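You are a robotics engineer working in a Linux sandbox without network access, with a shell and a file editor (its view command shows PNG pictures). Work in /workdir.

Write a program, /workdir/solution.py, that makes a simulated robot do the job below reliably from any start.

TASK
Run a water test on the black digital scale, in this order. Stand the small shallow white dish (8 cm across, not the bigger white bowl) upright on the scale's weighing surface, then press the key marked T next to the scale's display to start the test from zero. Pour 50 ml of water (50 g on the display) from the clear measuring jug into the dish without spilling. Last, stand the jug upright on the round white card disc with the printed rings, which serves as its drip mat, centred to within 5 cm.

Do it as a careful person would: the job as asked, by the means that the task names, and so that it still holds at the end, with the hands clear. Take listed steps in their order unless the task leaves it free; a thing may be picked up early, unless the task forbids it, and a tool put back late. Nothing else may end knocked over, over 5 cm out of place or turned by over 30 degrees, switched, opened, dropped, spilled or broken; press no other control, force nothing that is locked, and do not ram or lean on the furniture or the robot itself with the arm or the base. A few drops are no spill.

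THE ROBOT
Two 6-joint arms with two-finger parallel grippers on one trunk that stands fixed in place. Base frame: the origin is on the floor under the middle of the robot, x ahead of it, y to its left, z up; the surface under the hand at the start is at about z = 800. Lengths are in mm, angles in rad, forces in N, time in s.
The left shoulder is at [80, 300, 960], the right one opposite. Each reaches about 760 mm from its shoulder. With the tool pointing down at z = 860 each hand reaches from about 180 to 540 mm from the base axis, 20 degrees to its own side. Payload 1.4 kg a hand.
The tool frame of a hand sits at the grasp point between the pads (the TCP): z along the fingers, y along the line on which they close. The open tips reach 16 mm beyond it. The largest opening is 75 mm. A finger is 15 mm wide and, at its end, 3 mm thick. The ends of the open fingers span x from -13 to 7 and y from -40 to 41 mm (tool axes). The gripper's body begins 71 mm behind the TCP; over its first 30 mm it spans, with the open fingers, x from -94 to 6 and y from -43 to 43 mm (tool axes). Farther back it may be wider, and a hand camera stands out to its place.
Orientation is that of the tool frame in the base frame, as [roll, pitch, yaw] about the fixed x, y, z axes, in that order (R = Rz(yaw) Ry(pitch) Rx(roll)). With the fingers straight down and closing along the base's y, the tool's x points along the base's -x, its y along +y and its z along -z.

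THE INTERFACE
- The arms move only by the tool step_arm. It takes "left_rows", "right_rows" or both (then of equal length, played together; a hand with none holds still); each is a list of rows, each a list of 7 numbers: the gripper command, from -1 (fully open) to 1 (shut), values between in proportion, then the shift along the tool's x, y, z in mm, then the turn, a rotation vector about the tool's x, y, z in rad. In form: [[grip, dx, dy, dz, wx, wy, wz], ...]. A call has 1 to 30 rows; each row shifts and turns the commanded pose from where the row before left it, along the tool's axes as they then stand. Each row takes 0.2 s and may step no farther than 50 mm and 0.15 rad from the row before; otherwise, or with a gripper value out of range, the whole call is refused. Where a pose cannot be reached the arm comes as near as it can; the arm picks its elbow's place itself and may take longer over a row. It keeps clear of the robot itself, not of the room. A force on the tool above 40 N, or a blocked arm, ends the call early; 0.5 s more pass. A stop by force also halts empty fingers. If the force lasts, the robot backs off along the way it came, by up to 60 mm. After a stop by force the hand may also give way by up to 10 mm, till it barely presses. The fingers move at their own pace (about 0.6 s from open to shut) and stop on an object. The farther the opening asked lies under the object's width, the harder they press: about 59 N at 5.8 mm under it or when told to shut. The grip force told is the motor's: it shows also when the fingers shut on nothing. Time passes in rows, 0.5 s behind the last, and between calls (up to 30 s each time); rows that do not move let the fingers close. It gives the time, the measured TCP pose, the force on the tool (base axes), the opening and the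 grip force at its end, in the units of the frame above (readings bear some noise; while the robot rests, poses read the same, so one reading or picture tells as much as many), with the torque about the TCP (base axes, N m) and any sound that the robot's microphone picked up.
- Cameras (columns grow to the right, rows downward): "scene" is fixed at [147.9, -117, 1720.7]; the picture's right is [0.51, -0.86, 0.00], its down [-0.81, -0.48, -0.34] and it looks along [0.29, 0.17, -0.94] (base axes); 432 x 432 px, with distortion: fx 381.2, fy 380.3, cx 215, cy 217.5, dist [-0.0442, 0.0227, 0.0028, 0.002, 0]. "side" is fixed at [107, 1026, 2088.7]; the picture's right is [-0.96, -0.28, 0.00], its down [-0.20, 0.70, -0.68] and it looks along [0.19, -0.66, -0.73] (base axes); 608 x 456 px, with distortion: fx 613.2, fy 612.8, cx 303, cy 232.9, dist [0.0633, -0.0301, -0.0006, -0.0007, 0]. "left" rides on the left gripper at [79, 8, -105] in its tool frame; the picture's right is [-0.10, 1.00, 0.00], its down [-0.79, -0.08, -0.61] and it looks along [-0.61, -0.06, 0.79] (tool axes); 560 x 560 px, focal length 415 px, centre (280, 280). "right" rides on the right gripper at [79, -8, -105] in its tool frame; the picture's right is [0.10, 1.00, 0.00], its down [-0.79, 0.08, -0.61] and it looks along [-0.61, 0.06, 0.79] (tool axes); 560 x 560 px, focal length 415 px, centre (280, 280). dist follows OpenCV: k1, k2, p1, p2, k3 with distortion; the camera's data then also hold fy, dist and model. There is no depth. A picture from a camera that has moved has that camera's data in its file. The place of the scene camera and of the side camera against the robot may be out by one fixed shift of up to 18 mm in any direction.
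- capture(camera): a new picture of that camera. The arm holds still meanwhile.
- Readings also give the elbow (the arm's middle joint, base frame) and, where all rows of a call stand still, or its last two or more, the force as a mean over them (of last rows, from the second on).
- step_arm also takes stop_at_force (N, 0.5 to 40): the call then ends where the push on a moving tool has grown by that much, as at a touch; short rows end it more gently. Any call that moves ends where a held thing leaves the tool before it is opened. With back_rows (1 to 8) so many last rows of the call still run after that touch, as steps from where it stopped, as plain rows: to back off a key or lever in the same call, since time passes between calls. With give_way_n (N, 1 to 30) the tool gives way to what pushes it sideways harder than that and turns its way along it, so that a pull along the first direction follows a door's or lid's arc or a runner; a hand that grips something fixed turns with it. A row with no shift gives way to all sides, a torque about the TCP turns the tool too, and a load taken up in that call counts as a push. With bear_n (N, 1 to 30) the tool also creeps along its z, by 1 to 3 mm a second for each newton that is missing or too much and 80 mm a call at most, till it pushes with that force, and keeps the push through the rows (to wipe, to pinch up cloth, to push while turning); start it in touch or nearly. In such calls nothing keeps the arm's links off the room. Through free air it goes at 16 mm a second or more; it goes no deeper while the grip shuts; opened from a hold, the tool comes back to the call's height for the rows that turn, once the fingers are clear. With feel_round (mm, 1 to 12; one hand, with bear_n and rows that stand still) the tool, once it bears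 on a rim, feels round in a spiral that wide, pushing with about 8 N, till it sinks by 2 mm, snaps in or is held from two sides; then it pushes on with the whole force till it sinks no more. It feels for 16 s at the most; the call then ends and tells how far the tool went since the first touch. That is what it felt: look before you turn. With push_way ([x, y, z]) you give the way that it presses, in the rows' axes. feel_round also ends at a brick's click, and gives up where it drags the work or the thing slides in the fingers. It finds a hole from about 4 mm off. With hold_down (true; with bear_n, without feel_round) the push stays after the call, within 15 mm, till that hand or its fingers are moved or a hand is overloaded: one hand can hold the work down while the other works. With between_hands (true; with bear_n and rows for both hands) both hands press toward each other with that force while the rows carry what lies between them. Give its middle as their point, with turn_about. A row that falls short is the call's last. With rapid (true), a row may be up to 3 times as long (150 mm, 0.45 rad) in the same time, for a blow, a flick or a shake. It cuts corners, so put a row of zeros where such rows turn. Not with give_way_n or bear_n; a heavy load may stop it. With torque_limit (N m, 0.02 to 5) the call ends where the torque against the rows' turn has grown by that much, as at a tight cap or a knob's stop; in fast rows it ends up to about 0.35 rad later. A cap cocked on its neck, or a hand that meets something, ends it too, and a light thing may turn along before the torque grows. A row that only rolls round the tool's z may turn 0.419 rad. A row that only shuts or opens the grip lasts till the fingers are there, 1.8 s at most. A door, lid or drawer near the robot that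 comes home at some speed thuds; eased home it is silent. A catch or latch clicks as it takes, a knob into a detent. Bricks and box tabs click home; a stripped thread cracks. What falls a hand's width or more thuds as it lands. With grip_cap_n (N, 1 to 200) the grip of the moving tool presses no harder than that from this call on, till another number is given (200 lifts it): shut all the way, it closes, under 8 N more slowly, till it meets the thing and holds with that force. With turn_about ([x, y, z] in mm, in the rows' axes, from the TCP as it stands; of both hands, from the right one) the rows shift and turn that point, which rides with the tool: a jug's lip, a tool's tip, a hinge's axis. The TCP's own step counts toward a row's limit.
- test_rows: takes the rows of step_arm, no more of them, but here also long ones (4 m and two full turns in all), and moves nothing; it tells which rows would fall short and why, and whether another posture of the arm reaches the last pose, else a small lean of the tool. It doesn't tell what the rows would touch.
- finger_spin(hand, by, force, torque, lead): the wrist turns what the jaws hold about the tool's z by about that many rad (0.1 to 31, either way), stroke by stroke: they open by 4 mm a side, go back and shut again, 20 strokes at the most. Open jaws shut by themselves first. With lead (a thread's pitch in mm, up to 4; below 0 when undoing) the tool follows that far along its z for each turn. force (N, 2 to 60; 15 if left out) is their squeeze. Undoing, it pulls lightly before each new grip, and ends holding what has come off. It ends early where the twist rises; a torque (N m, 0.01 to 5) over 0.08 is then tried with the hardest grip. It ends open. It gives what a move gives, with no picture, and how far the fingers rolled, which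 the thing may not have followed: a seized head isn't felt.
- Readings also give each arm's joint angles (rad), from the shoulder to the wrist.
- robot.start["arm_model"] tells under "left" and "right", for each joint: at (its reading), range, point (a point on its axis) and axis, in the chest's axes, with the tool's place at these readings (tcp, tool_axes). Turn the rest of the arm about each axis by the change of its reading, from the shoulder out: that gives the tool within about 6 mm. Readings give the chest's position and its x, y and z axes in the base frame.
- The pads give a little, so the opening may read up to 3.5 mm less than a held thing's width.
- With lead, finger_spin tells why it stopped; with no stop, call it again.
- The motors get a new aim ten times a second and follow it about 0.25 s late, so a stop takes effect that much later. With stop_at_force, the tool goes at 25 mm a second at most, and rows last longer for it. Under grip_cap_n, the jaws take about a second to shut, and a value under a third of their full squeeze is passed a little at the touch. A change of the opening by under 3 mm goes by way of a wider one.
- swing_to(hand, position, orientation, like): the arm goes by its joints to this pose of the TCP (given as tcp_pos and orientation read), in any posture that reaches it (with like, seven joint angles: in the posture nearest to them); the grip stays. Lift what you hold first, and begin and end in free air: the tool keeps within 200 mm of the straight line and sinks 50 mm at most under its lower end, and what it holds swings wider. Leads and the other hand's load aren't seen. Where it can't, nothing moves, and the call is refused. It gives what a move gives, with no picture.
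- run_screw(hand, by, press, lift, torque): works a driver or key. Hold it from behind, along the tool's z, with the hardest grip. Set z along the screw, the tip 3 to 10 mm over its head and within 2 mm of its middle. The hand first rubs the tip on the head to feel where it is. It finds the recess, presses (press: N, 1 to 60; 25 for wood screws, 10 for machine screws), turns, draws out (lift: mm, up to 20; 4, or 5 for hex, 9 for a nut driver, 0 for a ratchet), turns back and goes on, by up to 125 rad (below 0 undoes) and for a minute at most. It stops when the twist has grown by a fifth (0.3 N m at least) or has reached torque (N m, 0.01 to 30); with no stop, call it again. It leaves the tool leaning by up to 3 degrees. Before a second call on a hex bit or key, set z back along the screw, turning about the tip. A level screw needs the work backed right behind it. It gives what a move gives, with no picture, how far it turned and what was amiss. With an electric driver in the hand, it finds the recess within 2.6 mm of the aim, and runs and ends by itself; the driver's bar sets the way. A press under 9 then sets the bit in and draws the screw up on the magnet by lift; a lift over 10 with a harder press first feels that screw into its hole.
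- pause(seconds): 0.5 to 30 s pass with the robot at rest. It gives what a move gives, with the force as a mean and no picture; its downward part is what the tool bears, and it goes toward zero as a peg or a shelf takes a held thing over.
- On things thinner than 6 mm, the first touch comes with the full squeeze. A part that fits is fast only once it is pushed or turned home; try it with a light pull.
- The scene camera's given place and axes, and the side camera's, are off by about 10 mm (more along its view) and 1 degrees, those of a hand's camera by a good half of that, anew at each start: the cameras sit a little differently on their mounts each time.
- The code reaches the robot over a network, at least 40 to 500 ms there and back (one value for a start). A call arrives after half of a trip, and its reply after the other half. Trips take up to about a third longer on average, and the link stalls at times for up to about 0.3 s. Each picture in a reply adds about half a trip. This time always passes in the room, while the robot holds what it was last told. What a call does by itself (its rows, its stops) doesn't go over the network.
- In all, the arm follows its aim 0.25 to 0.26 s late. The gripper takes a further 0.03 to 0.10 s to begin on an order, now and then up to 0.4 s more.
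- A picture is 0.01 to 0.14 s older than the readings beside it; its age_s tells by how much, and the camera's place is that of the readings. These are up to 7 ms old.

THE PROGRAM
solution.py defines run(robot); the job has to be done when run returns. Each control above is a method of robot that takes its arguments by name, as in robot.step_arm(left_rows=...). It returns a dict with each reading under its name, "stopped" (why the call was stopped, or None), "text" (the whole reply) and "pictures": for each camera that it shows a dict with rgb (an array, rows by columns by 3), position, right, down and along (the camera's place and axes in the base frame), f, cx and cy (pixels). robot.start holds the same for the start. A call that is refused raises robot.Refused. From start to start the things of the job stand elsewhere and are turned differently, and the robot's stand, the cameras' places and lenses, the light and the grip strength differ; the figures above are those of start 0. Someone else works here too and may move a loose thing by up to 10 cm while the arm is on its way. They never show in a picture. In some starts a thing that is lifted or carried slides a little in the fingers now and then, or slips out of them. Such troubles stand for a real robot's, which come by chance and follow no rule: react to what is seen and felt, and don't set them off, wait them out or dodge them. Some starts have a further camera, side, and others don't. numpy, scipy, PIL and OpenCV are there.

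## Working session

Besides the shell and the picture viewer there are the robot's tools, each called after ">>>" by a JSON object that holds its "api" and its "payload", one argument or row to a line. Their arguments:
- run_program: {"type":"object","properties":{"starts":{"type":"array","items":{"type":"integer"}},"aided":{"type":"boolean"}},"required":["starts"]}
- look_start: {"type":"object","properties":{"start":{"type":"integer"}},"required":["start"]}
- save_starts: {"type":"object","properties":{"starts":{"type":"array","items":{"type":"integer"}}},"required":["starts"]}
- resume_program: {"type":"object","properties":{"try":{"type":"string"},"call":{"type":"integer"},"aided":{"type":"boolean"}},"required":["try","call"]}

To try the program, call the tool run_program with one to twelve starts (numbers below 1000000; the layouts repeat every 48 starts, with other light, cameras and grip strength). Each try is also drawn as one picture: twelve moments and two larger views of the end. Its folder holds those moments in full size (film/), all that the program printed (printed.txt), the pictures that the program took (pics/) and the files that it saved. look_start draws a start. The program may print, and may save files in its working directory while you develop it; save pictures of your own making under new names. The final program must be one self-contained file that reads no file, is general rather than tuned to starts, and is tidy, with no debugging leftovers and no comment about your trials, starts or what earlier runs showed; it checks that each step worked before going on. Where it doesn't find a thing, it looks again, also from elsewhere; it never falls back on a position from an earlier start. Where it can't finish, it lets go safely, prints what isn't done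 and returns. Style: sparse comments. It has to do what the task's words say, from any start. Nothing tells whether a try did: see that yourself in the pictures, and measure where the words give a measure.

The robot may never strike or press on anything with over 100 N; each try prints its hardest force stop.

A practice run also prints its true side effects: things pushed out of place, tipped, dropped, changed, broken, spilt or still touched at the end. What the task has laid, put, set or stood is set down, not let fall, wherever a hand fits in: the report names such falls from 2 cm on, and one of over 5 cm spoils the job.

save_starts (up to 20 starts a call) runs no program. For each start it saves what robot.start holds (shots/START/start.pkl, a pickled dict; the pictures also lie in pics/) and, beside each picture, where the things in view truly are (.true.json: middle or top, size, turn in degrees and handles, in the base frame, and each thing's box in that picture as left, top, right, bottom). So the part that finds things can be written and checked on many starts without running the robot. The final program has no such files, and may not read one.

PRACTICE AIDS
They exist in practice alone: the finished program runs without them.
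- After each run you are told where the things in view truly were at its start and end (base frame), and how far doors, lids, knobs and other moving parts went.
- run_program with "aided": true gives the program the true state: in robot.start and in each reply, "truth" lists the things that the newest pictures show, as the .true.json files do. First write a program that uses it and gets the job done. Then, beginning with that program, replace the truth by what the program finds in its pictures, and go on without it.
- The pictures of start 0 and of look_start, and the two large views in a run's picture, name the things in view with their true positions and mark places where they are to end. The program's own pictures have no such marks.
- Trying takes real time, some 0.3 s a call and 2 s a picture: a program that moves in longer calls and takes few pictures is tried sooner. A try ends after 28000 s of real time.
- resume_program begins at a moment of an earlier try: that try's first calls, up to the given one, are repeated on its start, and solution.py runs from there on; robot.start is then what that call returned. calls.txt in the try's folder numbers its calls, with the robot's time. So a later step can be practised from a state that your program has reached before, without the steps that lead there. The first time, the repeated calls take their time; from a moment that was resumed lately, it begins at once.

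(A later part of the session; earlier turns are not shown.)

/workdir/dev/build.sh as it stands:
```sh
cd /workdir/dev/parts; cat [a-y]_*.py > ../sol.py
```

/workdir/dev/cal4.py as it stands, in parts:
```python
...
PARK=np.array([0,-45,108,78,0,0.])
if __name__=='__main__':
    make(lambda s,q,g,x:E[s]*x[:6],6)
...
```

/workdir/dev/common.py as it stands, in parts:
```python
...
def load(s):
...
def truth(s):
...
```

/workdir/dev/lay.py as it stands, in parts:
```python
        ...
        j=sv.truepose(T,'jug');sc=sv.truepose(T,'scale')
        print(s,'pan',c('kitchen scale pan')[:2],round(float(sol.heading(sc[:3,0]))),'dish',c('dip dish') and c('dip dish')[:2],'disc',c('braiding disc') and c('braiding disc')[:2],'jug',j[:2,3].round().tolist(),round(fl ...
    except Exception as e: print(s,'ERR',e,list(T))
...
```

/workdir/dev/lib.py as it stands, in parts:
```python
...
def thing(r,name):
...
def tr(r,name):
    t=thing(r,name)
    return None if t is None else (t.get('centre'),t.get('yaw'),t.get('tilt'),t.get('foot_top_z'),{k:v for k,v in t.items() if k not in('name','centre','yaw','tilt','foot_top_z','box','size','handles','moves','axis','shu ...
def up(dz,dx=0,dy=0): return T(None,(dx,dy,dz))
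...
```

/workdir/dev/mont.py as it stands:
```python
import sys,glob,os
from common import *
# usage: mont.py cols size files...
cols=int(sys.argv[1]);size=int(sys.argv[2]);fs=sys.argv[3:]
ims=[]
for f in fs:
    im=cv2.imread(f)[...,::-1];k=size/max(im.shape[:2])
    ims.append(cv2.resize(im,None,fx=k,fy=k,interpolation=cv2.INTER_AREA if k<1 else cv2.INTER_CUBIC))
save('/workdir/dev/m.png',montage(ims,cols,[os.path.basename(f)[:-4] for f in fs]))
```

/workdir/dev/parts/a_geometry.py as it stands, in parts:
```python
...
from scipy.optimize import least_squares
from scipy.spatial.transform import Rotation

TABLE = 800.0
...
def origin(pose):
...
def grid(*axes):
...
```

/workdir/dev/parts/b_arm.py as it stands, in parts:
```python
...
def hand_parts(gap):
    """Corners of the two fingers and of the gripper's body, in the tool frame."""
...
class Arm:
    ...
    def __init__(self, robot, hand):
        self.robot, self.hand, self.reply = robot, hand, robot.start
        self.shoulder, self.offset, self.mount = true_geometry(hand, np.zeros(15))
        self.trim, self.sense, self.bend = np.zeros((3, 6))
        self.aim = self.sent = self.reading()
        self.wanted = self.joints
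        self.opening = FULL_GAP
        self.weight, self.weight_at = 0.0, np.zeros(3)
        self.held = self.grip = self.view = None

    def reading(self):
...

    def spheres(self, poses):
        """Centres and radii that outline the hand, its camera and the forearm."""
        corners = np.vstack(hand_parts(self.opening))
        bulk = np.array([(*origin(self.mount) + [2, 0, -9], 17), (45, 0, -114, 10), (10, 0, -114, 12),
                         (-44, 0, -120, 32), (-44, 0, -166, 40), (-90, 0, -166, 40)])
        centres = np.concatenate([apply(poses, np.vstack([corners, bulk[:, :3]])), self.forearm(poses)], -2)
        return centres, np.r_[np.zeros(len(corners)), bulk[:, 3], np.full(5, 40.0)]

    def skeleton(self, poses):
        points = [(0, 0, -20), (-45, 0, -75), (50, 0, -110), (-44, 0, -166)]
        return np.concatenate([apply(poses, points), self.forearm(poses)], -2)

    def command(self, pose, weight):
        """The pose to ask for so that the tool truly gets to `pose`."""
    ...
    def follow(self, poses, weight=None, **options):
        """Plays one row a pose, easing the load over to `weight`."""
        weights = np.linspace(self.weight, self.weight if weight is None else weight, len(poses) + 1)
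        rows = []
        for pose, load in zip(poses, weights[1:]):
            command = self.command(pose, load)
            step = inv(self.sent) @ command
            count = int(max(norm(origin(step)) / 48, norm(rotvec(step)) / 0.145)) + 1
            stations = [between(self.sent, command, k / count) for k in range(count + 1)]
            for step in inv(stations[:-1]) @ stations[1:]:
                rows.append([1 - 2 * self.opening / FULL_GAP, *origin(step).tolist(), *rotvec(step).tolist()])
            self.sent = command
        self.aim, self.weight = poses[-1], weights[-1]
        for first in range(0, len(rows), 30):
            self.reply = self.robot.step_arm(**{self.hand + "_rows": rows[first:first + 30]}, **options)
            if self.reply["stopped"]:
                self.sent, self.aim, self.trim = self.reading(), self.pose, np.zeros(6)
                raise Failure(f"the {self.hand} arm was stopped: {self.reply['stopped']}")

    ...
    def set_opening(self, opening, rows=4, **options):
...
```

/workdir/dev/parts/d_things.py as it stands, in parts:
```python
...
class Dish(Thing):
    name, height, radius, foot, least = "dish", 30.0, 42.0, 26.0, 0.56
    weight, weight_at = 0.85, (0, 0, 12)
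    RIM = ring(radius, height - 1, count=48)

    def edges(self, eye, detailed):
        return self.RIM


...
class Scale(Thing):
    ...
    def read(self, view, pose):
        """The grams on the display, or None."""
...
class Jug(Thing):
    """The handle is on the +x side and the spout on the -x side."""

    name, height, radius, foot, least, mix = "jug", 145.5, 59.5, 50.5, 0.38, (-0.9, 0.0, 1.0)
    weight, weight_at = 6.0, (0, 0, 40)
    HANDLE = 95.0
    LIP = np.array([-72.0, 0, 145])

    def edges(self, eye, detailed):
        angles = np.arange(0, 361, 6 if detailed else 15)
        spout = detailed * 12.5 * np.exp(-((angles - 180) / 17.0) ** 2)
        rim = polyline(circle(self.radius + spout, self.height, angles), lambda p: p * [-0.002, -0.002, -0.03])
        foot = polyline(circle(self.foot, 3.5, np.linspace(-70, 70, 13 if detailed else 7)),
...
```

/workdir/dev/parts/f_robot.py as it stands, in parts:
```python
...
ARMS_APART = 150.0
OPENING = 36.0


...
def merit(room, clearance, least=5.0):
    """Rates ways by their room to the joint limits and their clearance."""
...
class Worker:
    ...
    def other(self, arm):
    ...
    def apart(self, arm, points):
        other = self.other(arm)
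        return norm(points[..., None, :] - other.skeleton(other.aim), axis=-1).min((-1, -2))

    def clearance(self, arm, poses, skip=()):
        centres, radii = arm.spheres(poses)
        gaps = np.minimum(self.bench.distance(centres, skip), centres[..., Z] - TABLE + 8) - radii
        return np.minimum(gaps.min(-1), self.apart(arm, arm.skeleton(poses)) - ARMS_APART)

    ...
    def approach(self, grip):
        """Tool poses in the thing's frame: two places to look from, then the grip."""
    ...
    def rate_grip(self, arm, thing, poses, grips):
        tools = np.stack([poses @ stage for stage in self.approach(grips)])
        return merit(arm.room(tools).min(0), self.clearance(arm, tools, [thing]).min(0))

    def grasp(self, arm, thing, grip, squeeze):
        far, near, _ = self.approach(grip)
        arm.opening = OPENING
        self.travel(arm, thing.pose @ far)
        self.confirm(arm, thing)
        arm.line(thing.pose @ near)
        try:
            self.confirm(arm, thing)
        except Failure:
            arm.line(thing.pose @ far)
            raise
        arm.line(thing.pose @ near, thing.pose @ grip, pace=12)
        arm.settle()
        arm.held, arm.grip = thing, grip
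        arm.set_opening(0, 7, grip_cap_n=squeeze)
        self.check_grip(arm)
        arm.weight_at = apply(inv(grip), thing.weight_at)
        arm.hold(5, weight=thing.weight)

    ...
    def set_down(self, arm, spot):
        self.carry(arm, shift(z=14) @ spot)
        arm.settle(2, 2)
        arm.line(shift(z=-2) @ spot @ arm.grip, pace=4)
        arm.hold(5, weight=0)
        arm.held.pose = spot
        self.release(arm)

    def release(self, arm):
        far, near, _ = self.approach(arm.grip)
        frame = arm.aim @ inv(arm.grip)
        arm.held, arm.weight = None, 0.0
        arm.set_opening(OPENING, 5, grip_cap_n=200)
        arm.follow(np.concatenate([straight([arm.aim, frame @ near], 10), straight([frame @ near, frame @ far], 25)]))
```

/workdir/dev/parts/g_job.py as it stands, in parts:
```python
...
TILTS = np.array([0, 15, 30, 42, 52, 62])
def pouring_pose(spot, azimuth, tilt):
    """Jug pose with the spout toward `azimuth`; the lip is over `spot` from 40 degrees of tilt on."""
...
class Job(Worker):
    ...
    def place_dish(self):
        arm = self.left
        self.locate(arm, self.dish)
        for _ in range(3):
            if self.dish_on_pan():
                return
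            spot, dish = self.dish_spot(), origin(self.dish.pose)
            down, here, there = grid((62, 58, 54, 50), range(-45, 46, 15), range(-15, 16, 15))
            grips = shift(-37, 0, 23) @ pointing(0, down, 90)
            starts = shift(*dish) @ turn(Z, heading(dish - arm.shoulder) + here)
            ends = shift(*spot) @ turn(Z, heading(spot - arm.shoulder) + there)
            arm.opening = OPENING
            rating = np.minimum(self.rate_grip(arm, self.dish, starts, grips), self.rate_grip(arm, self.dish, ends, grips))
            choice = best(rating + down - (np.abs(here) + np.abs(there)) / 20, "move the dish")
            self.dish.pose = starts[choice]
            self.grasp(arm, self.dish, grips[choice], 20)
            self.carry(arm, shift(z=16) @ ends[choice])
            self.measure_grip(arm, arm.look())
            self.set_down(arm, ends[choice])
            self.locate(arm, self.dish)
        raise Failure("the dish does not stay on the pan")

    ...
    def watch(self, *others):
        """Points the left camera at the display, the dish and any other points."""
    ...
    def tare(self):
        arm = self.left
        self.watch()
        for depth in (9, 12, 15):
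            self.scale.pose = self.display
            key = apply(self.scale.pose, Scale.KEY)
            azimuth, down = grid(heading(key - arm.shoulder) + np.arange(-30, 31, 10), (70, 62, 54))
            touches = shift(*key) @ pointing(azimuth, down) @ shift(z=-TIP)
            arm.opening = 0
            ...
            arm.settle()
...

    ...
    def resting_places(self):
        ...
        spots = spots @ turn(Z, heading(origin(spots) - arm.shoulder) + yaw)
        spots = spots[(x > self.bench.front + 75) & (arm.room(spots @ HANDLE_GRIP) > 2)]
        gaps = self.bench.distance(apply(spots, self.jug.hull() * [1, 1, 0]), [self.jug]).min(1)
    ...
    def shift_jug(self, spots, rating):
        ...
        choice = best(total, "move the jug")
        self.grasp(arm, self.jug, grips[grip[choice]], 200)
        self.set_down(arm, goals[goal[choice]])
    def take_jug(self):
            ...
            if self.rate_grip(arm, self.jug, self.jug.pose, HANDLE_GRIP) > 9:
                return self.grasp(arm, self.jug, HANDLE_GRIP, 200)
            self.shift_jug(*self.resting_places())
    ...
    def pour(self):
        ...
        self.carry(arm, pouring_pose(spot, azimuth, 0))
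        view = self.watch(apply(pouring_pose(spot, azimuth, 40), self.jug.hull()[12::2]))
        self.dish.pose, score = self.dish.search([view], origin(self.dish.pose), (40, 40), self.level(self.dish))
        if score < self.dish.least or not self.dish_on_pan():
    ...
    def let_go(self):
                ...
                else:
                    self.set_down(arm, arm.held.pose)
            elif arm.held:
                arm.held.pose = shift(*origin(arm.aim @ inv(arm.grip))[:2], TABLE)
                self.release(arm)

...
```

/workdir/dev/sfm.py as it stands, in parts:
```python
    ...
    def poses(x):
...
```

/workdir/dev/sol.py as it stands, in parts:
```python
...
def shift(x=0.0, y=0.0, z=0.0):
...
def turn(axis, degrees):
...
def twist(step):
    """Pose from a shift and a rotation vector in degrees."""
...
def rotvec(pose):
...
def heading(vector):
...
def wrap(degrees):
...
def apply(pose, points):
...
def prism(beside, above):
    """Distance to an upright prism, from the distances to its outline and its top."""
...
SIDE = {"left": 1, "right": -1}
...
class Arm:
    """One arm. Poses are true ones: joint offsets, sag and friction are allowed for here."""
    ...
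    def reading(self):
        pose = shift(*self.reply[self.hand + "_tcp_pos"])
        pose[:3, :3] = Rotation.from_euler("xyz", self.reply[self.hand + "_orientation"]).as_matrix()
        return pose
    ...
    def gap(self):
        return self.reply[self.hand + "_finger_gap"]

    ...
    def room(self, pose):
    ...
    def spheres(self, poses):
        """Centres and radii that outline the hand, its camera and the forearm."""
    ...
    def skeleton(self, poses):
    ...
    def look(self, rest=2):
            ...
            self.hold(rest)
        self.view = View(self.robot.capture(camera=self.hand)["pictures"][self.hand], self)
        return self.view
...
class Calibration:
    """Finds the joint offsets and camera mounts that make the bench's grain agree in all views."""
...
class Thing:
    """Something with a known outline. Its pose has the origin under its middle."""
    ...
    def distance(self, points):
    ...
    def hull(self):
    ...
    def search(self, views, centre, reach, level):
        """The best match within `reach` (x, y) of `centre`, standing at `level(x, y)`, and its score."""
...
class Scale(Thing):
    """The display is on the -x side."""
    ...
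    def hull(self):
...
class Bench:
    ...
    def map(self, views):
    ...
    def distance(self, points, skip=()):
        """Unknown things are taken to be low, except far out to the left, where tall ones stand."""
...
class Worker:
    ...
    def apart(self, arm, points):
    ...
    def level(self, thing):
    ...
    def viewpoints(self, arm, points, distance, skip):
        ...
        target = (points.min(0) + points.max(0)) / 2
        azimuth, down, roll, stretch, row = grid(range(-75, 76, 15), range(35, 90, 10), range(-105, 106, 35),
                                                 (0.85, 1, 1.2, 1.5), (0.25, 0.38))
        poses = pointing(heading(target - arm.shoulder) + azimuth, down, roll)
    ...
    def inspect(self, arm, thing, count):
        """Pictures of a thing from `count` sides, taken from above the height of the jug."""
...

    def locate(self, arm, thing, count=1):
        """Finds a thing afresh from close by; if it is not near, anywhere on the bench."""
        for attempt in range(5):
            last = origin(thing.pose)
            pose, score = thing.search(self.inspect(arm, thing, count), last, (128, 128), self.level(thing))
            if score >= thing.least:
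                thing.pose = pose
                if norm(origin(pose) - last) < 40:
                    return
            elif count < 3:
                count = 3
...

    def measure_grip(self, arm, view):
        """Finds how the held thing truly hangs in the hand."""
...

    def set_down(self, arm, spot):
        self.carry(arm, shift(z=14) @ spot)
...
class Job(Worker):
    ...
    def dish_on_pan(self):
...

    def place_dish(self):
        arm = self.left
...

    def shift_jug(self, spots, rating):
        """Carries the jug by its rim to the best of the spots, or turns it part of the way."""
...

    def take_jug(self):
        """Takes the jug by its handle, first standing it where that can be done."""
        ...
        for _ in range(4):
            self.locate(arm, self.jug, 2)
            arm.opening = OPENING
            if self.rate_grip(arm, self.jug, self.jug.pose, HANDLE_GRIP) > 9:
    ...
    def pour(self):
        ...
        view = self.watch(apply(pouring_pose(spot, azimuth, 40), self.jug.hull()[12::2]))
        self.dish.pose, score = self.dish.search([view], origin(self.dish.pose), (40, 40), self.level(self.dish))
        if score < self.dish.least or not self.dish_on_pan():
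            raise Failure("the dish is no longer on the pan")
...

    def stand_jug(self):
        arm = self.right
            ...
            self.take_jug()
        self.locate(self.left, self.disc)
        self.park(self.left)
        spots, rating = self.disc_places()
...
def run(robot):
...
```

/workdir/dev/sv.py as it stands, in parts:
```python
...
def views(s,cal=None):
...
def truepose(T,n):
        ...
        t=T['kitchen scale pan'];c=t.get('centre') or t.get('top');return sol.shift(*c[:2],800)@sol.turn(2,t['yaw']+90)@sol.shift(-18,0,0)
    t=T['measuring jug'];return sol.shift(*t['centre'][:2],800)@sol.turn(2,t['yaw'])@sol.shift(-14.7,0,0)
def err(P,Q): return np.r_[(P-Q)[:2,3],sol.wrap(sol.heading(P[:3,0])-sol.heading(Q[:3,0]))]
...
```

```bash
cd /workdir/dev; cat > mock.py <<'E'
"ideal robot + perfect vision: checks planning on all layouts"
import sys,time,traceback,numpy as np,sol,sv
from sol import *
from common import truth,load
np.set_printoptions(suppress=True,precision=1,linewidth=170)
class Mock:
    class Refused(Exception): pass
    def __init__(s,n,moves={}):
        s.start=load(n);s.r=dict(s.start);s.T=truth(n);s.job=None;s.t=0;s.worst={};s.calls=0;s.pics=0;s.tag=''
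        s.P={k:sv.truepose(s.T,k) for k in('dish','disc','scale','jug')}
        for k,d in moves.items(): s.P[k]=shift(*d)@s.P[k]
        s.cmd={}
        for h in SIDE:
            P=shift(*s.r[h+'_tcp_pos']);P[:3,:3]=Rotation.from_euler('xyz',s.r[h+'_orientation']).as_matrix();s.cmd[h]=P
        s.grams=0;s.shifts=0
    def note(s,k,v):
        if v<s.worst.get(k,(1e9,))[0]: s.worst[k]=(round(float(v)),s.tag)
    def step_arm(s,left_rows=None,right_rows=None,**kw):
        h='left' if left_rows else 'right';arm=s.job.arms[h];ps=[];s.calls+=1
        for r in left_rows or right_rows:
            assert norm(r[1:4])<=50 and norm(r[4:])<=.15
            s.cmd[h]=s.cmd[h]@twist(np.r_[r[1:4],np.degrees(r[4:])]);ps.append(s.cmd[h]);s.t+=.2
        s.t+=.9;ps=np.array(ps);s.note('room',arm.room(ps).min());s.note('aim',arm.room(arm.aim))
        c,rad=arm.spheres(ps);s.note('table',(c[...,2]-800-rad).min())
        s.note('arms',s.job.apart(arm,arm.skeleton(ps)).min())
        for n,t in s.T.items():
            if n in('spray bottle','bead bowl','gift box lid','steel bench block'):
                l=apply(inv(shift(*t['centre'][:2],800)@turn(Z,t['yaw'])),c)
                o=norm(l[...,:2],axis=-1)-60 if n=='bead bowl' else prism(*np.moveaxis(np.abs(l[...,:2])-np.array(t['size'][:2])/2,-1,0))
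                s.note('clutter',(prism(o,c[...,2]-t['foot_top_z'][1])-rad).min())
        for t in s.job.things:
            if t.pose is None: continue
            if arm.held is t:
                s.P[t.name]=arm.aim@inv(arm.grip)
                for u in s.job.things:
                    if u is not t and u.name!='disc' and s.tag!='set_down' and t.name=='jug': s.note('jug',u.distance(apply(ps@inv(arm.grip),t.hull())).min())
            elif s.tag not in('grasp','release','tare') and t.name!='disc': s.note('things',(t.distance(c)-rad).min())
        P=s.cmd[h];s.r=dict(s.r);s.r.update({h+'_tcp_pos':P[:3,3],h+'_orientation':Rotation.from_matrix(P[:3,:3]).as_euler('xyz'),h+'_finger_gap':max(arm.opening,10 if arm.held else 0),'stopped':None,'clock':s.t,'text':'click'})
        if s.tag=='dose': s.grams+=10
        return s.r
    def capture(s,camera):
        s.pics+=1;return {'pictures':{camera:s.start['pictures'][camera]}}
sol.SOFTNESS*=0;sol.FLEX*=0;sol.FRICTION*=0;sol.BACKLASH*=0
M=None
def tagged(name):
    f=getattr(Job,name)
    def g(self,*a,**k):
        old=M.tag;M.tag=name;M.shifts+=name=='shift_jug'
        try: return f(self,*a,**k)
        finally: M.tag=old
    setattr(Job,name,g)
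for n in('prepare','travel','grasp','release','tare','pour','carry','set_down','dose','shift_jug'): tagged(n)
def standing(t):
    P=M.P[t.name];return shift(*P[:2,3],818 if t.name=='dish' and P[2,3]>812 else 800)@turn(Z,heading(P[:3,0]))
Thing.search=lambda t,*a:(standing(t),.9)
Thing.refine=lambda t,v,p,*a:(p,.9)
Thing.fit=lambda t,v,p,*a:(p,.9)
Scale.read=lambda *a:min(M.grams,50)
Calibration.add=Calibration.fit=lambda *a:0;sol.fingertip_pixels=lambda v:0
def fakebare(view,pts):
    b=pts[...,0]>M.T['kitchen scale pan']['top'][0]-340
    for n,t in M.T.items():
        if 'size' in t and 'centre' in t and n not in('measuring jug','dip dish','braiding disc'): b&=norm(pts[...,:2]-t['centre'][:2],axis=-1)>max(t['size'][:2])/2
    return b&(pts[...,0]<M.T['kitchen scale pan']['top'][0]+200)
sol.bare_wood=fakebare
init=Job.__init__
def init2(self,r): init(self,r);r.job=self
Job.__init__=init2
def go(n,moves={}):
    global M
    M=Mock(n,moves);t=time.time()
    import io,contextlib;o=io.StringIO()
    try:
        with contextlib.redirect_stdout(o): run(M)
    except Exception: traceback.print_exc()
    print(n,o.getvalue().replace('poured 50 g\n','').strip()[:150].replace('\n','|'),'sh',M.shifts,'t',round(M.t),'cpu',round(time.time()-t),'dish',(M.P['dish'][:2,3]-M.T['kitchen scale pan']['top'][:2]).round(),'off',round(norm((M.P['jug']-M.P['disc'])[:2,3])),' '.join(f'{k}:{v[0]}{v[1][:3]}' for k,v in M.worst.items()))
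if __name__=='__main__':
    for n in map(int,sys.argv[1:]): go(n)
E
python3 mock.py 0 3 39
```

```text
0 standing the dish on the scale: there is no room to move the dish|standing the dish on the scale: there is no room to move the dish|standing the dish  sh 0 t 101 cpu 2 dish [-280.  167.] off 186 room:4pre aim:5pre table:74pre arms:436pre clutter:126pre things:151
3 standing the dish on the scale: there is no room to move the dish|standing the dish on the scale: there is no room to move the dish|standing the dish  sh 0 t 100 cpu 2 dish [-146.  208.] off 191 room:4pre aim:5pre table:80pre arms:436pre clutter:126pre things:177
39 standing the dish on the scale: there is no room to move the dish|standing the dish on the scale: there is no room to move the dish|standing the dish  sh 0 t 102 cpu 1 dish [-282.  188.] off 291 room:4pre aim:5pre table:70pre arms:436pre clutter:25pre things:177
```

```bash
cd /workdir/dev; cat > ed.py <<'E'
def sub(f,a,b,n=1):
    f='/workdir/dev/parts/'+f;s=open(f).read();assert a in s,(f,a);open(f,'w').write(s.replace(a,b,n))
def cut(f,a,b,new):
    f='/workdir/dev/parts/'+f;s=open(f).read();i=s.index(a);j=s.index(b,i) if b else len(s);open(f,'w').write(s[:i]+new+s[j:])
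E
python3 - <<'E'
from ed import *
sub('d_things.py','weight, weight_at = 0.85, (0, 0, 12)','weight, weight_at, opening, squeeze = 0.85, (0, 0, 12), 30.0, 20.0')
sub('d_things.py','weight, weight_at = 6.0, (0, 0, 40)','weight, weight_at, opening, squeeze = 6.0, (0, 0, 40), 36.0, 200.0')
sub('f_robot.py','OPENING = 36.0\n','')
sub('f_robot.py','''        tools = np.stack([poses @ stage''','''        arm.opening = thing.opening
        tools = np.stack([poses @ stage''')
sub('f_robot.py','''    def grasp(self, arm, thing, grip, squeeze):
        far, near, _ = self.approach(grip)
        arm.opening = OPENING''','''    def grasp(self, arm, thing, grip):
        far, near, _ = self.approach(grip)
        arm.opening = thing.opening''')
sub('f_robot.py','grip_cap_n=squeeze','grip_cap_n=thing.squeeze')
sub('f_robot.py','''        frame = arm.aim @ inv(arm.grip)
        arm.held, arm.weight = None, 0.0
        arm.set_opening(OPENING, 5, grip_cap_n=200)''','''        frame, opening = arm.aim @ inv(arm.grip), arm.held.opening
        arm.held, arm.weight = None, 0.0
        arm.set_opening(opening, 5, grip_cap_n=200)''')
# rating must not change the opening of a hand that holds something
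sub('f_robot.py','''        arm.opening = thing.opening
        tools = np.stack([poses @ stage''','''        tools = np.stack([poses @ stage''')
sub('f_robot.py','self.clearance(arm, tools, [thing]).min(0))','self.clearance(arm, tools, [thing], thing.opening).min(0))')
sub('f_robot.py','''    def clearance(self, arm, poses, skip=()):
        centres, radii = arm.spheres(poses)''','''    def clearance(self, arm, poses, skip=(), opening=None):
        centres, radii = arm.spheres(poses, opening)''')
sub('b_arm.py','def spheres(self, poses):','def spheres(self, poses, opening=None):')
sub('b_arm.py','np.vstack(hand_parts(self.opening))','np.vstack(hand_parts(opening or self.opening))')
sub('g_job.py','            arm.opening = OPENING\n','',2)
sub('g_job.py','grips[choice], 20)','grips[choice])')
sub('g_job.py','grips[grip[choice]], 200)','grips[grip[choice]])')
sub('g_job.py','HANDLE_GRIP, 200)','HANDLE_GRIP)')
sub('g_job.py','shift(-37, 0, 23)','shift(-38, 0, 26)')
E
sh build.sh; python3 mock.py 0 3 39
```

```text
0 standing the dish on the scale: there is no room to move the dish|standing the dish on the scale: there is no room to move the dish|standing the dish  sh 0 t 101 cpu 2 dish [-280.  167.] off 186 room:4pre aim:5pre table:74pre arms:436pre clutter:126pre things:151
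3 standing the dish on the scale: there is no room to move the dish|standing the dish on the scale: there is no room to move the dish|standing the dish  sh 0 t 100 cpu 2 dish [-146.  208.] off 191 room:4pre aim:5pre table:80pre arms:436pre clutter:126pre things:177
39 standing the dish on the scale: there is no room to move the dish|standing the dish on the scale: there is no room to move the dish|standing the dish  sh 0 t 102 cpu 1 dish [-282.  188.] off 291 room:4pre aim:5pre table:70pre arms:436pre clutter:25pre things:177
```

```bash
cd /workdir/dev; cat > t.py <<'E'
import mock,sol,numpy as np
from sol import *
rg=Job.rate_grip;n=[0]
def f(self,arm,thing,poses,grips):
    tools=np.stack([poses@s for s in self.approach(grips)])
    if n[0]<2: print(arm.room(tools)[:,::9],self.clearance(arm,tools,[thing],thing.opening)[:,::9])
    n[0]+=1
    return rg(self,arm,thing,poses,grips)
Job.rate_grip=f
mock.go(0)
E
python3 t.py
```

```text
0 [[-42.5  31.2  33.4  12.5  43.2 -23.7  28.3 -58.5  16.2  36.6]| [-33.2  24.2  50.5  15.8  36.3 -11.7  22.2 -41.7  10.3  45.3]| [-26.9  22.7  47.   16. sh 0 t 101 cpu 2 dish [-280.  167.] off 186 room:4pre aim:5pre table:74pre arms:436pre clutter:126pre things:151
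```

```bash
cd /workdir/dev; sed -i 's/if n\[0\]<2: print(\(.*\))$/if n[0]<2: print(\1,file=sys.stderr)/; s/^import mock/import sys,mock/' t.py; python3 t.py
```

```text
0 standing the dish on the scale: there is no room to move the dish|standing the dish on the scale: there is no room to move the dish|standing the dish  sh 0 t 101 cpu 2 dish [-280.  167.] off 186 room:4pre aim:5pre table:74pre arms:436pre clutter:126pre things:151[[-42.5  31.2  33.4  12.5  43.2 -23.7  28.3 -58.5  16.2  36.6]
 [-33.2  24.2  50.5  15.8  36.3 -11.7  22.2 -41.7  10.3  45.3]
 [-26.9  22.7  47.   16.4  34.3  -5.1  21.8 -30.5  11.3  42.2]] [[ 85.2 110.3 120.9  84.7 116.1  68.9 110.8  52.9  50.6 105.2]
 [ 59.1  59.1  59.1  56.7  56.7  54.2  54.2  51.5  51.5  51.5]
 [ 10.5  10.5  10.5  10.   10.    9.7   9.7   9.4   9.4   9.4]]
[[14.4 14.4 14.4 14.4 14.4 14.5 14.5 14.7 14.7 14.7]
 [15.2 15.2 15.2 15.4 15.4 15.6 15.6 16.  16.  16. ]
 [15.9 15.9 15.9 16.1 16.1 16.4 16.4 16.8 16.8 16.8]] [[112.9 112.9 112.9 108.1 108.1 102.8 102.8  97.2  97.2  97.2]
 [ 51.1  51.1  51.1  48.7  48.7  46.2  46.2  43.5  43.5  43.5]
 [  2.5   2.5   2.5   2.    2.    1.7   1.7   1.4   1.4   1.4]]
```

```bash
cd /workdir/dev; python3 - <<'E'
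from ed import *
sub('f_robot.py','''        return merit(arm.room(tools).min(0), self.clearance(arm, tools, [thing], thing.opening).min(0))''','''        skip = [thing, self.scale if thing is self.dish else self.disc]
        return merit(arm.room(tools).min(0), self.clearance(arm, tools, skip, thing.opening).min(0))''')
E
sh build.sh; python3 mock.py 0 3 39
```

```text
0 done sh 0 t 233 cpu 2 dish [0. 0.] off 0 room:4pre aim:5pre table:3gra arms:101dos clutter:115rel things:8set jug:12car
3 done sh 1 t 262 cpu 2 dish [0. 0.] off 0 room:4pre aim:5pre table:3gra arms:137dos clutter:73car things:8set jug:13car
39 pressing T: there is no room to reach the T key|pressing T: there is no room to reach the T key|pressing T: there is no room to reach the T key|pressi sh 0 t 143 cpu 1 dish [-27. -27.] off 291 room:0car aim:0car table:2gra arms:436pre clutter:25pre things:8set
```

```bash
cd /workdir/dev; python3 - <<'E'
from ed import *
sub('b_arm.py','''        self.held = self.grip = self.view = None
''','''        self.held = self.grip = self.taken_from = self.view = None
        self.planned = []
''')
sub('b_arm.py','''        self.aim, self.weight = poses[-1], weights[-1]
''','''        self.aim, self.weight = poses[-1], weights[-1]
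        if self.held:
            self.held.pose = self.aim @ inv(self.grip)
''')
sub('b_arm.py','''        points = [(0, 0, -20), (-45, 0, -75), (50, 0, -110), (-44, 0, -166)]
''','''        points = [(0, 0, -20), (-45, 0, -75), (50, 0, -110), (-44, 0, -166)]
        if self.held:
            points.append(apply(inv(self.grip), (0, 0, 0.7 * self.held.height)))
''')
sub('f_robot.py','''        return norm(points[..., None, :] - other.skeleton(other.aim), axis=-1).min((-1, -2))''','''        taken = other.skeleton(np.array([other.aim, *other.planned])).reshape(-1, 3)
        return cKDTree(taken).query(points)[0].min(-1)''')
sub('a_geometry.py','from scipy.spatial.transform','from scipy.spatial import cKDTree\nfrom scipy.spatial.transform')
sub('f_robot.py','''        tools = np.stack([poses @ stage for stage in self.approach(grips)])''','''        tools = np.stack([poses @ stage for stage in (*self.approach(grips), shift(z=22) @ grips)])''')
sub('f_robot.py','''        arm.held, arm.grip = thing, grip
''','''        arm.held, arm.grip, arm.taken_from = thing, grip, thing.pose
''')
sub('f_robot.py','''        arm.held.pose = spot
        self.release(arm)

    def release(self, arm):
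        far, near, _ = self.approach(arm.grip)
        frame, opening = arm.aim @ inv(arm.grip), arm.held.opening
        arm.held, arm.weight = None, 0.0
        arm.set_opening(opening, 5, grip_cap_n=200)
''','''        self.release(arm, spot)

    def release(self, arm, spot):
        far, near, _ = self.approach(arm.grip)
        thing, frame = arm.held, arm.aim @ inv(arm.grip)
        thing.pose, arm.held, arm.weight = spot, None, 0.0
        arm.set_opening(thing.opening, 5, grip_cap_n=200)
''')
sub('g_job.py','self.set_down(arm, arm.held.pose)','self.set_down(arm, arm.taken_from)')
sub('g_job.py','''                arm.held.pose = shift(*origin(arm.aim @ inv(arm.grip))[:2], TABLE)
                self.release(arm)''','''                self.release(arm, shift(*origin(arm.held.pose)[:2], TABLE))''')
sub('g_job.py','(70, 62, 54))','range(70, 35, -8))')
sub('g_job.py','''        view = self.watch(apply(pouring_pose(spot, azimuth, 40), self.jug.hull()[12::2]))
''','''        arm.planned = [pouring_pose(spot, azimuth, tilt) @ arm.grip for tilt in TILTS]
        view = self.watch(apply(pouring_pose(spot, azimuth, 40), self.jug.hull()[12::2]))
        arm.planned = []
''')
sub('g_job.py','grid((62, 58, 54, 50)','grid(range(62, 43, -3)')
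E
sh build.sh; (python3 mock.py $(seq 0 2 47) > o0 & python3 mock.py $(seq 1 2 47) > o1; wait); cat o0 o1 | sort -n | cut -c1-230
```

```text
0 done sh 0 t 232 cpu 2 dish [0. 0.] off 0 room:4pre aim:5pre table:3gra arms:182tra clutter:115rel things:8set jug:12car
1 done sh 1 t 273 cpu 2 dish [0. 0.] off 0 room:4pre aim:4pre table:3gra arms:172tra clutter:115car things:8set jug:13pou
2 standing the jug on its mat: there is no room to look at the disc|done sh 2 t 362 cpu 3 dish [0. 0.] off 0 room:4pre aim:4pre table:3gra arms:183pou clutter:-4pre things:8set jug:13car
3 done sh 1 t 264 cpu 2 dish [0. 0.] off 0 room:4pre aim:5pre table:3gra arms:179 clutter:73car things:8set jug:13car
4 done sh 2 t 313 cpu 3 dish [0. 0.] off 0 room:4pre aim:5pre table:3gra arms:182tra clutter:115rel things:8set jug:13car
5 standing the jug on its mat: there is no room to look at the disc|done sh 0 t 284 cpu 2 dish [0. 0.] off 0 room:4pre aim:5pre table:3gra arms:170tra clutter:87car things:8set jug:12car
6 standing the jug on its mat: there is no room to look at the disc|done sh 1 t 318 cpu 2 dish [0. 0.] off 0 room:4pre aim:4pre table:3gra arms:182tra clutter:90gra things:8set jug:13car
7 standing the jug on its mat: there is no room to look at the disc|done sh 1 t 331 cpu 2 dish [0. 0.] off 0 room:4pre aim:4pre table:1gra arms:184tra clutter:75car things:9set jug:12car
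8 standing the jug on its mat: there is no room to look at the disc|done sh 0 t 272 cpu 2 dish [0. 0.] off 0 room:4pre aim:4pre table:3gra arms:183pou clutter:73car things:8set jug:13car
9 done sh 0 t 224 cpu 2 dish [0. 0.] off 0 room:4pre aim:5pre table:3gra arms:174 clutter:116rel things:8set jug:12car
10 done sh 0 t 227 cpu 2 dish [0. 0.] off 0 room:4pre aim:4pre table:3gra arms:182tra clutter:91car things:8set jug:13pou
11 done sh 1 t 263 cpu 2 dish [0. 0.] off 0 room:4pre aim:5pre table:3gra arms:173 clutter:116rel things:8set jug:12car
12 done sh 1 t 270 cpu 2 dish [0. 0.] off 0 room:2tra aim:2tra table:3gra arms:182tra clutter:79car things:8set jug:13car
13 standing the jug on its mat: there is no room to look at the disc|done sh 2 t 370 cpu 3 dish [-9. -9.] off 0 room:3car aim:3car table:3gra arms:171pou clutter:39pre things:8set jug:14car
14 done sh 2 t 314 cpu 3 dish [ 0. -0.] off 0 room:4pre aim:5pre table:3gra arms:182tra clutter:101car things:8set jug:12car
15 done sh 1 t 285 cpu 2 dish [0. 0.] off 0 room:4pre aim:5pre table:3gra arms:173tra clutter:48pre things:8set jug:13car
16 done sh 0 t 230 cpu 2 dish [0. 0.] off 0 room:4pre aim:4pre table:3gra arms:179 clutter:46pre things:8set jug:12car
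17 done sh 1 t 265 cpu 2 dish [0. 0.] off 0 room:3car aim:3car table:2gra arms:174pou clutter:29pre things:8set jug:13pou
18 done sh 1 t 278 cpu 2 dish [0. 0.] off 0 room:4pre aim:4car table:1gra arms:184tra clutter:77pre things:9set jug:12car
19 done sh 1 t 276 cpu 2 dish [0. 0.] off 0 room:2rel aim:2rel table:3gra arms:192 clutter:59car things:8set jug:12car
20 standing the jug on its mat: there is no room to look at the disc|done sh 2 t 363 cpu 3 dish [ 0. -0.] off 0 room:4pre aim:5pre table:3gra arms:182tra clutter:71car things:8set jug:13car
21 standing the jug on its mat: there is no room to look at the disc|done sh 1 t 321 cpu 2 dish [0. 0.] off 0 room:4pre aim:4pre table:3gra arms:182tra clutter:115rel things:8set jug:13car
22 standing the jug on its mat: there is no room to look at the disc|done sh 1 t 333 cpu 3 dish [-9. -9.] off 0 room:3car aim:3car table:3gra arms:171pou clutter:39pre things:8set jug:14car
23 done sh 0 t 234 cpu 2 dish [-27. -27.] off 0 room:2dos aim:2dos table:3gra arms:190pou clutter:114tra things:8set jug:23car
24 done sh 1 t 266 cpu 2 dish [0. 0.] off 0 room:4pre aim:5pre table:3gra arms:182 clutter:95car things:8set jug:12car
25 standing the jug on its mat: there is no room to look at the disc|done sh 0 t 286 cpu 2 dish [0. 0.] off 0 room:4pre aim:5pre table:3gra arms:172tra clutter:92car things:8set jug:13car
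26 done sh 1 t 280 cpu 2 dish [0. 0.] off 0 room:4pre aim:5pre table:3gra arms:182tra clutter:115rel things:8set jug:12car
27 standing the jug on its mat: there is no room to look at the disc|done sh 1 t 309 cpu 2 dish [0. 0.] off 0 room:4pre aim:4tra table:3gra arms:182tra clutter:101car things:8set jug:13car
28 done sh 2 t 314 cpu 3 dish [0. 0.] off 0 room:4pre aim:5pre table:3gra arms:178tra clutter:115rel things:8set jug:13pou
29 done sh 1 t 266 cpu 2 dish [0. 0.] off 0 room:4pre aim:4pre table:3gra arms:182tra clutter:115rel things:8set jug:13car
30 standing the jug on its mat: there is no room to look at the disc|done sh 0 t 278 cpu 2 dish [0. 0.] off 0 room:4pre aim:5pre table:3gra arms:183pou clutter:109car things:8set jug:12car
31 standing the jug on its mat: there is no room to look at the disc|done sh 0 t 287 cpu 2 dish [0. 0.] off 0 room:4pre aim:5pre table:3gra arms:172tra clutter:10pre things:8set jug:12car
32 done sh 0 t 234 cpu 2 dish [0. 0.] off 0 room:4pre aim:5pre table:3gra arms:182tra clutter:109car things:8set jug:12car
33 standing the jug on its mat: there is no room to look at the disc|done sh 0 t 274 cpu 2 dish [0. 0.] off 0 room:3gra aim:3gra table:3gra arms:170tra clutter:37pre things:8set jug:12car
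34 standing the jug on its mat: there is no room to look at the disc|done sh 1 t 324 cpu 2 dish [0. 0.] off 0 room:4pre aim:5pre table:3gra arms:182tra clutter:78car things:8set jug:13car
35 done sh 1 t 268 cpu 2 dish [0. 0.] off 0 room:4pre aim:4pre table:3gra arms:171tra clutter:91car things:8set jug:13car
36 standing the jug on its mat: there is no room to look at the disc|done sh 0 t 278 cpu 2 dish [0. 0.] off 0 room:4pre aim:4pre table:3gra arms:195tra clutter:64car things:8set jug:12car
37 done sh 2 t 304 cpu 3 dish [0. 0.] off 0 room:4pre aim:4tra table:3gra arms:172tra clutter:116set things:8set jug:13pou
38 standing the jug on its mat: there is no room to look at the disc|done sh 1 t 330 cpu 3 dish [0. 0.] off 0 room:4pre aim:4pre table:3gra arms:172tra clutter:16pre things:8set jug:13car
39 done sh 1 t 281 cpu 2 dish [-27. -27.] off 10 room:0pou aim:-4dos table:2gra arms:171tra clutter:25pre things:8set jug:25pou
40 done sh 1 t 268 cpu 2 dish [0. 0.] off 0 room:4pre aim:5pre table:3gra arms:175 clutter:114set things:8set jug:12car
41 standing the jug on its mat: there is no room to look at the disc|done sh 2 t 363 cpu 3 dish [0. 0.] off 0 room:4pre aim:5pre table:3gra arms:183pou clutter:112car things:8set jug:13car
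42 standing the jug on its mat: there is no room to look at the disc|done sh 1 t 320 cpu 3 dish [0. 0.] off 0 room:4pre aim:4pre table:3gra arms:170tra clutter:118set things:8set jug:13pou
43 done sh 1 t 273 cpu 2 dish [0. 0.] off 0 room:4pre aim:5pre table:3gra arms:180tra clutter:69car things:8set jug:13car
44 standing the jug on its mat: there is no room to look at the disc|done sh 1 t 326 cpu 2 dish [0. 0.] off 0 room:4pre aim:4pre table:3gra arms:182tra clutter:-20pre things:8set jug:12car
45 done sh 1 t 261 cpu 2 dish [0. 0.] off 0 room:5pre aim:5pre table:3gra arms:170tra clutter:113car things:8set jug:12car
46 done sh 1 t 276 cpu 2 dish [0. 0.] off 0 room:3car aim:3car table:2gra arms:174pou clutter:26pre things:8set jug:12car
47 done sh 1 t 271 cpu 2 dish [0. 0.] off 0 room:4pre aim:4pre table:1gra arms:177tra clutter:78pre things:9set jug:12car
```

```bash
cd /workdir/dev; cat > t.py <<'E'
import sys,mock,sol,numpy as np
from sol import *
from common import *
class Stop(BaseException): pass
def sv(self,**k): raise Stop
Job.survey=sv
f=Arm.follow
def g(arm,poses,**k):
    if arm.hand=='left':
        t=mock.M.T['spray bottle'];ps=np.array([arm.aim,*poses]);c,rad=arm.spheres(ps)
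        l=apply(inv(shift(*t['centre'][:2],800)@turn(Z,t['yaw'])),c)
        d=prism(prism(*np.moveaxis(np.abs(l[...,:2])-np.array(t['size'][:2])/2,-1,0)),c[...,2]-1070)-rad
        print('  ',origin(ps[0]).round(),d.min(1).round()[::2],d.min(0).argmin(),file=sys.stderr)
    f(arm,poses,**k)
Arm.follow=g
for n in (2,44,31,38,17,46):
    print(n,truth(n)['spray bottle']['centre'],file=sys.stderr)
    try: mock.go(n)
    except Stop: pass
E
python3 t.py; python3 mont.py 2 560 ../shots/44/pics/000_left.png ../shots/44/pics/000_scene.png
```

```text
2 [355.0, 575.0, 935.0]
   [239. 498. 986.] [-12.  12.  46.  82. 119. 158.] 15
   [314. 301. 985.] [178. 178. 178. 179.] 13
   [ 314.  301. 1040.] [179. 182. 188. 197. 204. 213. 222.] 13
44 [405.0, 525.0, 935.0]
   [252. 478. 980.] [-10.  -5.  16.  53.  90. 128.] 40
   [312. 301. 980.] [128. 128. 128. 131.] 15
   [ 312.  301. 1040.] [131. 138. 147. 161. 176. 192. 204.] 15
31 [405.0, 575.0, 935.0]
   [242. 497. 895.] [  4.  19.  47.  83. 121. 159.] 40
   [315. 299. 895.] [179. 179. 179. 179.] 15
   [ 315.  299. 1040.] [181. 186. 193. 203. 216. 229. 244.] 15
38 [405.0, 575.0, 935.0]
   [246. 491. 885.] [ -0.  22.  57.  96. 136. 178.] 40
   [315. 301. 885.] [178. 178. 178. 178. 178. 178. 180.] 15
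   [ 315.  301. 1040.] [180. 185. 193. 203. 216. 229. 244.] 15
17 [405.0, 425.0, 935.0]
   [398. 300. 885.] [29. 29. 29. 29. 29. 29. 35.] 13
   [ 398.  300. 1040.] [ 35.  48.  53.  57.  69.  86. 106. 125. 143.] 13
46 [405.0, 425.0, 935.0]
   [398. 303. 885.] [26. 26. 26. 26. 26. 26. 32.] 13
   [ 398.  303. 1040.] [ 32.  45.  51.  56.  68.  86. 106. 125. 143.] 13
```

View /workdir/dev/m.png

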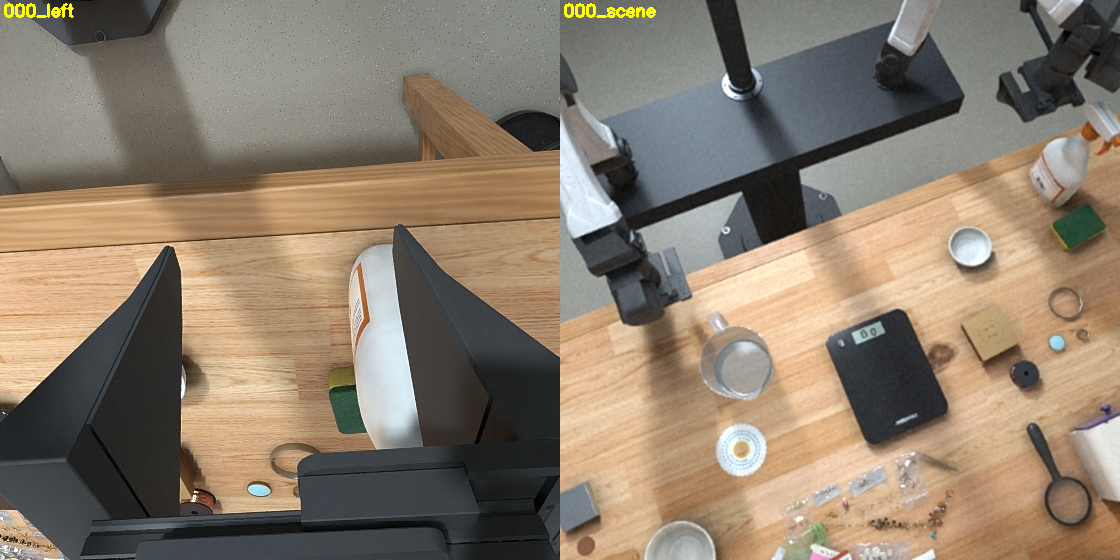

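```bash
cd /workdir/dev; python3 - <<'E'
from ed import *
sub('f_robot.py','''grid(range(-75, 76, 15), range(35, 90, 10), range(-105, 106, 35),
                                                 (0.85, 1, 1.2, 1.5), (0.25, 0.38))''','''grid(range(-75, 76, 15), range(35, 90, 10), range(-105, 106, 35),
                                                 (0.85, 1, 1.2, 1.5, 1.9, 2.4), (0.25, 0.38))''')
sub('f_robot.py','''            last = origin(thing.pose)
            pose, score = thing.search(self.inspect(arm, thing, count), last, (128, 128), self.level(thing))
            if score >= thing.least:
                thing.pose = pose
                if norm(origin(pose) - last) < 40:
                    return
''','''            last, views = origin(thing.pose), self.inspect(arm, thing, count)
            if self.spot(thing, views):
                if norm(origin(thing.pose) - last) < 40:
                    return views
''')
sub('f_robot.py','for attempt in range(5):','for _ in range(5):')
sub('f_robot.py','''    def locate(self''','''    def spot(self, thing, views, reach=128):
        """Updates a thing's pose if the pictures show it near where it was."""
        pose, score = thing.search(views, origin(thing.pose), (reach, reach), self.level(thing))
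        if score >= thing.least:
            thing.pose = pose
        return score >= thing.least

    def locate(self''')
sub('g_job.py','''        self.dish.pose, score = self.dish.search([view], origin(self.dish.pose), (40, 40), self.level(self.dish))
        if score < self.dish.least or not self.dish_on_pan():''','''        if not self.spot(self.dish, [view], 40) or not self.dish_on_pan():''')
sub('g_job.py','''        self.locate(self.left, self.disc)
''','''        self.spot(self.disc, self.inspect(self.left, self.disc, 1))
''')
sub('g_job.py','''        self.locate(arm, self.jug, 2)
        if norm(''','''        self.spot(self.disc, self.locate(arm, self.jug, 2))
        if norm(''')
E
sh build.sh; python3 mock.py 2 5 6 7 13 34 | cut -c1-200; ls ../runs/015_start50/pics | head -8
cat > wrap.py <<'E'
"development wrapper: logs what the program sees against the truth"
import sys,pickle,time,os,traceback,numpy as np,sol,sv
from sol import *
np.set_printoptions(suppress=True,precision=1,linewidth=200)
NAMES={'dish':'dip dish','disc':'braiding disc','jug':'measuring jug','scale':'kitchen scale pan'}
class S: pass
s=S()
def log(*a): print(f'{s.clock:6.1f} #{s.n}','  '*len(s.stack),*a,file=s.f,flush=True)
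class Proxy:
    def __init__(p,r): p.r=r;p.start=r.start;p.Refused=r.Refused;p.take(r.start)
    def take(p,r):
        for t in r.get('truth') or []:
            o=s.T.get(t['name'])
            if o and 'centre' in t and t['name'] in NAMES.values() and s.job and not any(a.held and NAMES[a.held.name]==t['name'] for a in s.job.arms.values()) and norm(np.subtract(t['centre'],o['centre']))>2.5: log('MOVED',t['name'],o['centre'],o['yaw'],'->',t['centre'],t['yaw'],t['tilt'])
            s.T[t['name']]=t
        s.clock=r.get('clock',s.clock)
    def __getattr__(p,n):
        def f(**k):
            r=getattr(p.r,n)(**k);s.n+=1;p.take(r)
            if r['stopped']: log('STOPPED',r['stopped'])
            for l in r['text'].split('\n'):
                if any(w in l for w in('reach','heard','short')): log('TEXT',l[:160])
            return r
        return f
def true(t):
    if NAMES[t.name] in s.T: return sv.truepose(s.T,t.name)
def e(t,P):
    T=s.T.get(NAMES[t.name])
    if not T: return f'{origin(P)} {heading(P[:3,0]):.0f}'
    if t.name=='scale': return f'err {sv.err(P,true(t))}'
    c=apply(P,{'jug':(14.7,0,72.5),'dish':(0,0,15),'disc':(0,0,1)}[t.name])
    return f"err {c-T['centre']} tilt {np.degrees(np.arccos(min(P[2,2],1))):.0f}/{T['tilt']}"+(f" yaw {wrap(heading(P[:3,0])-T['yaw']):.0f}" if t.name=='jug' else '')
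def hook(cls,name,after=None,quiet=False):
    f=getattr(cls,name)
    def g(self,*a,**k):
        if not quiet: log(name,*[getattr(x,'name',None) or getattr(x,'hand','') for x in a])
        s.stack.append(name)
        try: r=f(self,*a,**k)
        except Failure as x:
            if not getattr(x,'seen',0): x.seen=1;log('FAIL',x)
            raise
        finally: s.stack.pop()
        if after: after(self,r,*a)
        return r
    setattr(cls,name,g)
def state(tag,arm):
    t=arm.held
    log(tag,'off',origin(arm.pose)-origin(arm.aim),np.degrees(rotvec(arm.pose@inv(arm.aim))),'gap',arm.gap,*(('held',e(t,arm.pose@inv(arm.grip)),s.T.get(NAMES[t.name],{}).get('foot_top_z','')) if t else ()))
def matched(tag):
    def f(t,r,*a):
        if 'search' not in s.stack: log(tag,t.name,f'{r[1]:.2f}',e(t,r[0]))
    return f
def looked(arm,v,*a):
    s.views.append(dict(n=s.n,hand=arm.hand,camera=v.camera,joints=v.joints,gap=arm.gap,stack=list(s.stack),T=dict(s.T),tool=arm.pose,grip=arm.grip,poses={t.name:t.pose for t in s.job.things},right=s.job.right.pose,rgrip=s.job.right.grip))
def install():
    for n in('prepare','place_dish','tare','pour','stand_jug','take_jug','shift_jug','locate','watch','dose','survey','set_down'): hook(Job,n)
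    hook(Job,'grasp',lambda j,r,arm,*a:state('grasped',arm))
    hook(Job,'carry',lambda j,r,arm,*a:state('carried',arm),True)
    hook(Job,'measure_grip',lambda j,r,arm,*a:state('measured',arm),True)
    hook(Job,'release',lambda j,r,arm,spot:log('released',[e(t,spot) for t in j.things if t.pose is spot]),True)
    hook(Job,'confirm',None,True)
    hook(Arm,'settle',lambda arm,*a:state('settled',arm),True)
    hook(Arm,'set_opening',lambda arm,r,*a:state(f'opening {a[0]}',arm),True)
    hook(Arm,'look',looked,True)
    for n in('search','refine','fit'): hook(Thing,n,matched(n),True)
    hook(Calibration,'fit',lambda c,r:(log(f'cal {r:.2f}',c.values),pickle.dump(c.values,open('cal.pkl','wb'))),True)
    def weighed(j,r):
        a=j.right;log('g',r,*((f'aim {np.degrees(np.arccos((a.aim@inv(a.grip))[2,2])):.2f} at {np.degrees(np.arccos(min(1,(a.pose@inv(a.grip))[2,2]))):.2f}',e(a.held,a.pose@inv(a.grip))) if a.held else ()))
    hook(Job,'weigh',weighed,True)
    init=Job.__init__
    def init2(j,r): init(j,r);s.job=j
    Job.__init__=init2
install()
def run(robot):
    s.f=open('log.txt','w');s.clock=0;s.n=0;s.stack=[];s.T={};s.job=None;s.views=[]
    try: sol.run(Proxy(robot))
    except BaseException: log('CRASH',traceback.format_exc());print('CRASH')
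    finally:
        log('END');pickle.dump(s.views,open('views.pkl','wb'))
E
cat > ../solution.py <<'E'
import sys; sys.path.insert(0,'/workdir/dev')
from wrap import run
E
```

```text
2 done sh 2 t 311 cpu 2 dish [0. 0.] off 0 room:4pre aim:4pre table:3gra arms:183pou clutter:-4pre things:8set jug:13car
5 done sh 0 t 237 cpu 2 dish [0. 0.] off 0 room:4pre aim:5pre table:3gra arms:165tra clutter:87car things:8set jug:12car
6 done sh 1 t 266 cpu 2 dish [0. 0.] off 0 room:4pre aim:4pre table:3gra arms:182tra clutter:90gra things:8set jug:13car
7 done sh 1 t 273 cpu 2 dish [0. 0.] off 0 room:4pre aim:4pre table:1gra arms:184tra clutter:75car things:9set jug:12car
13 done sh 2 t 318 cpu 2 dish [-9. -9.] off 0 room:3car aim:3car table:3gra arms:171pou clutter:39pre things:8set jug:14car
34 done sh 1 t 275 cpu 2 dish [0. 0.] off 0 room:4pre aim:5pre table:3gra arms:182tra clutter:78car things:8set jug:13car
000_left.json
000_left.png
000_right.json
000_right.png
000_scene.json
000_scene.png
000_side.json
000_side.png
```

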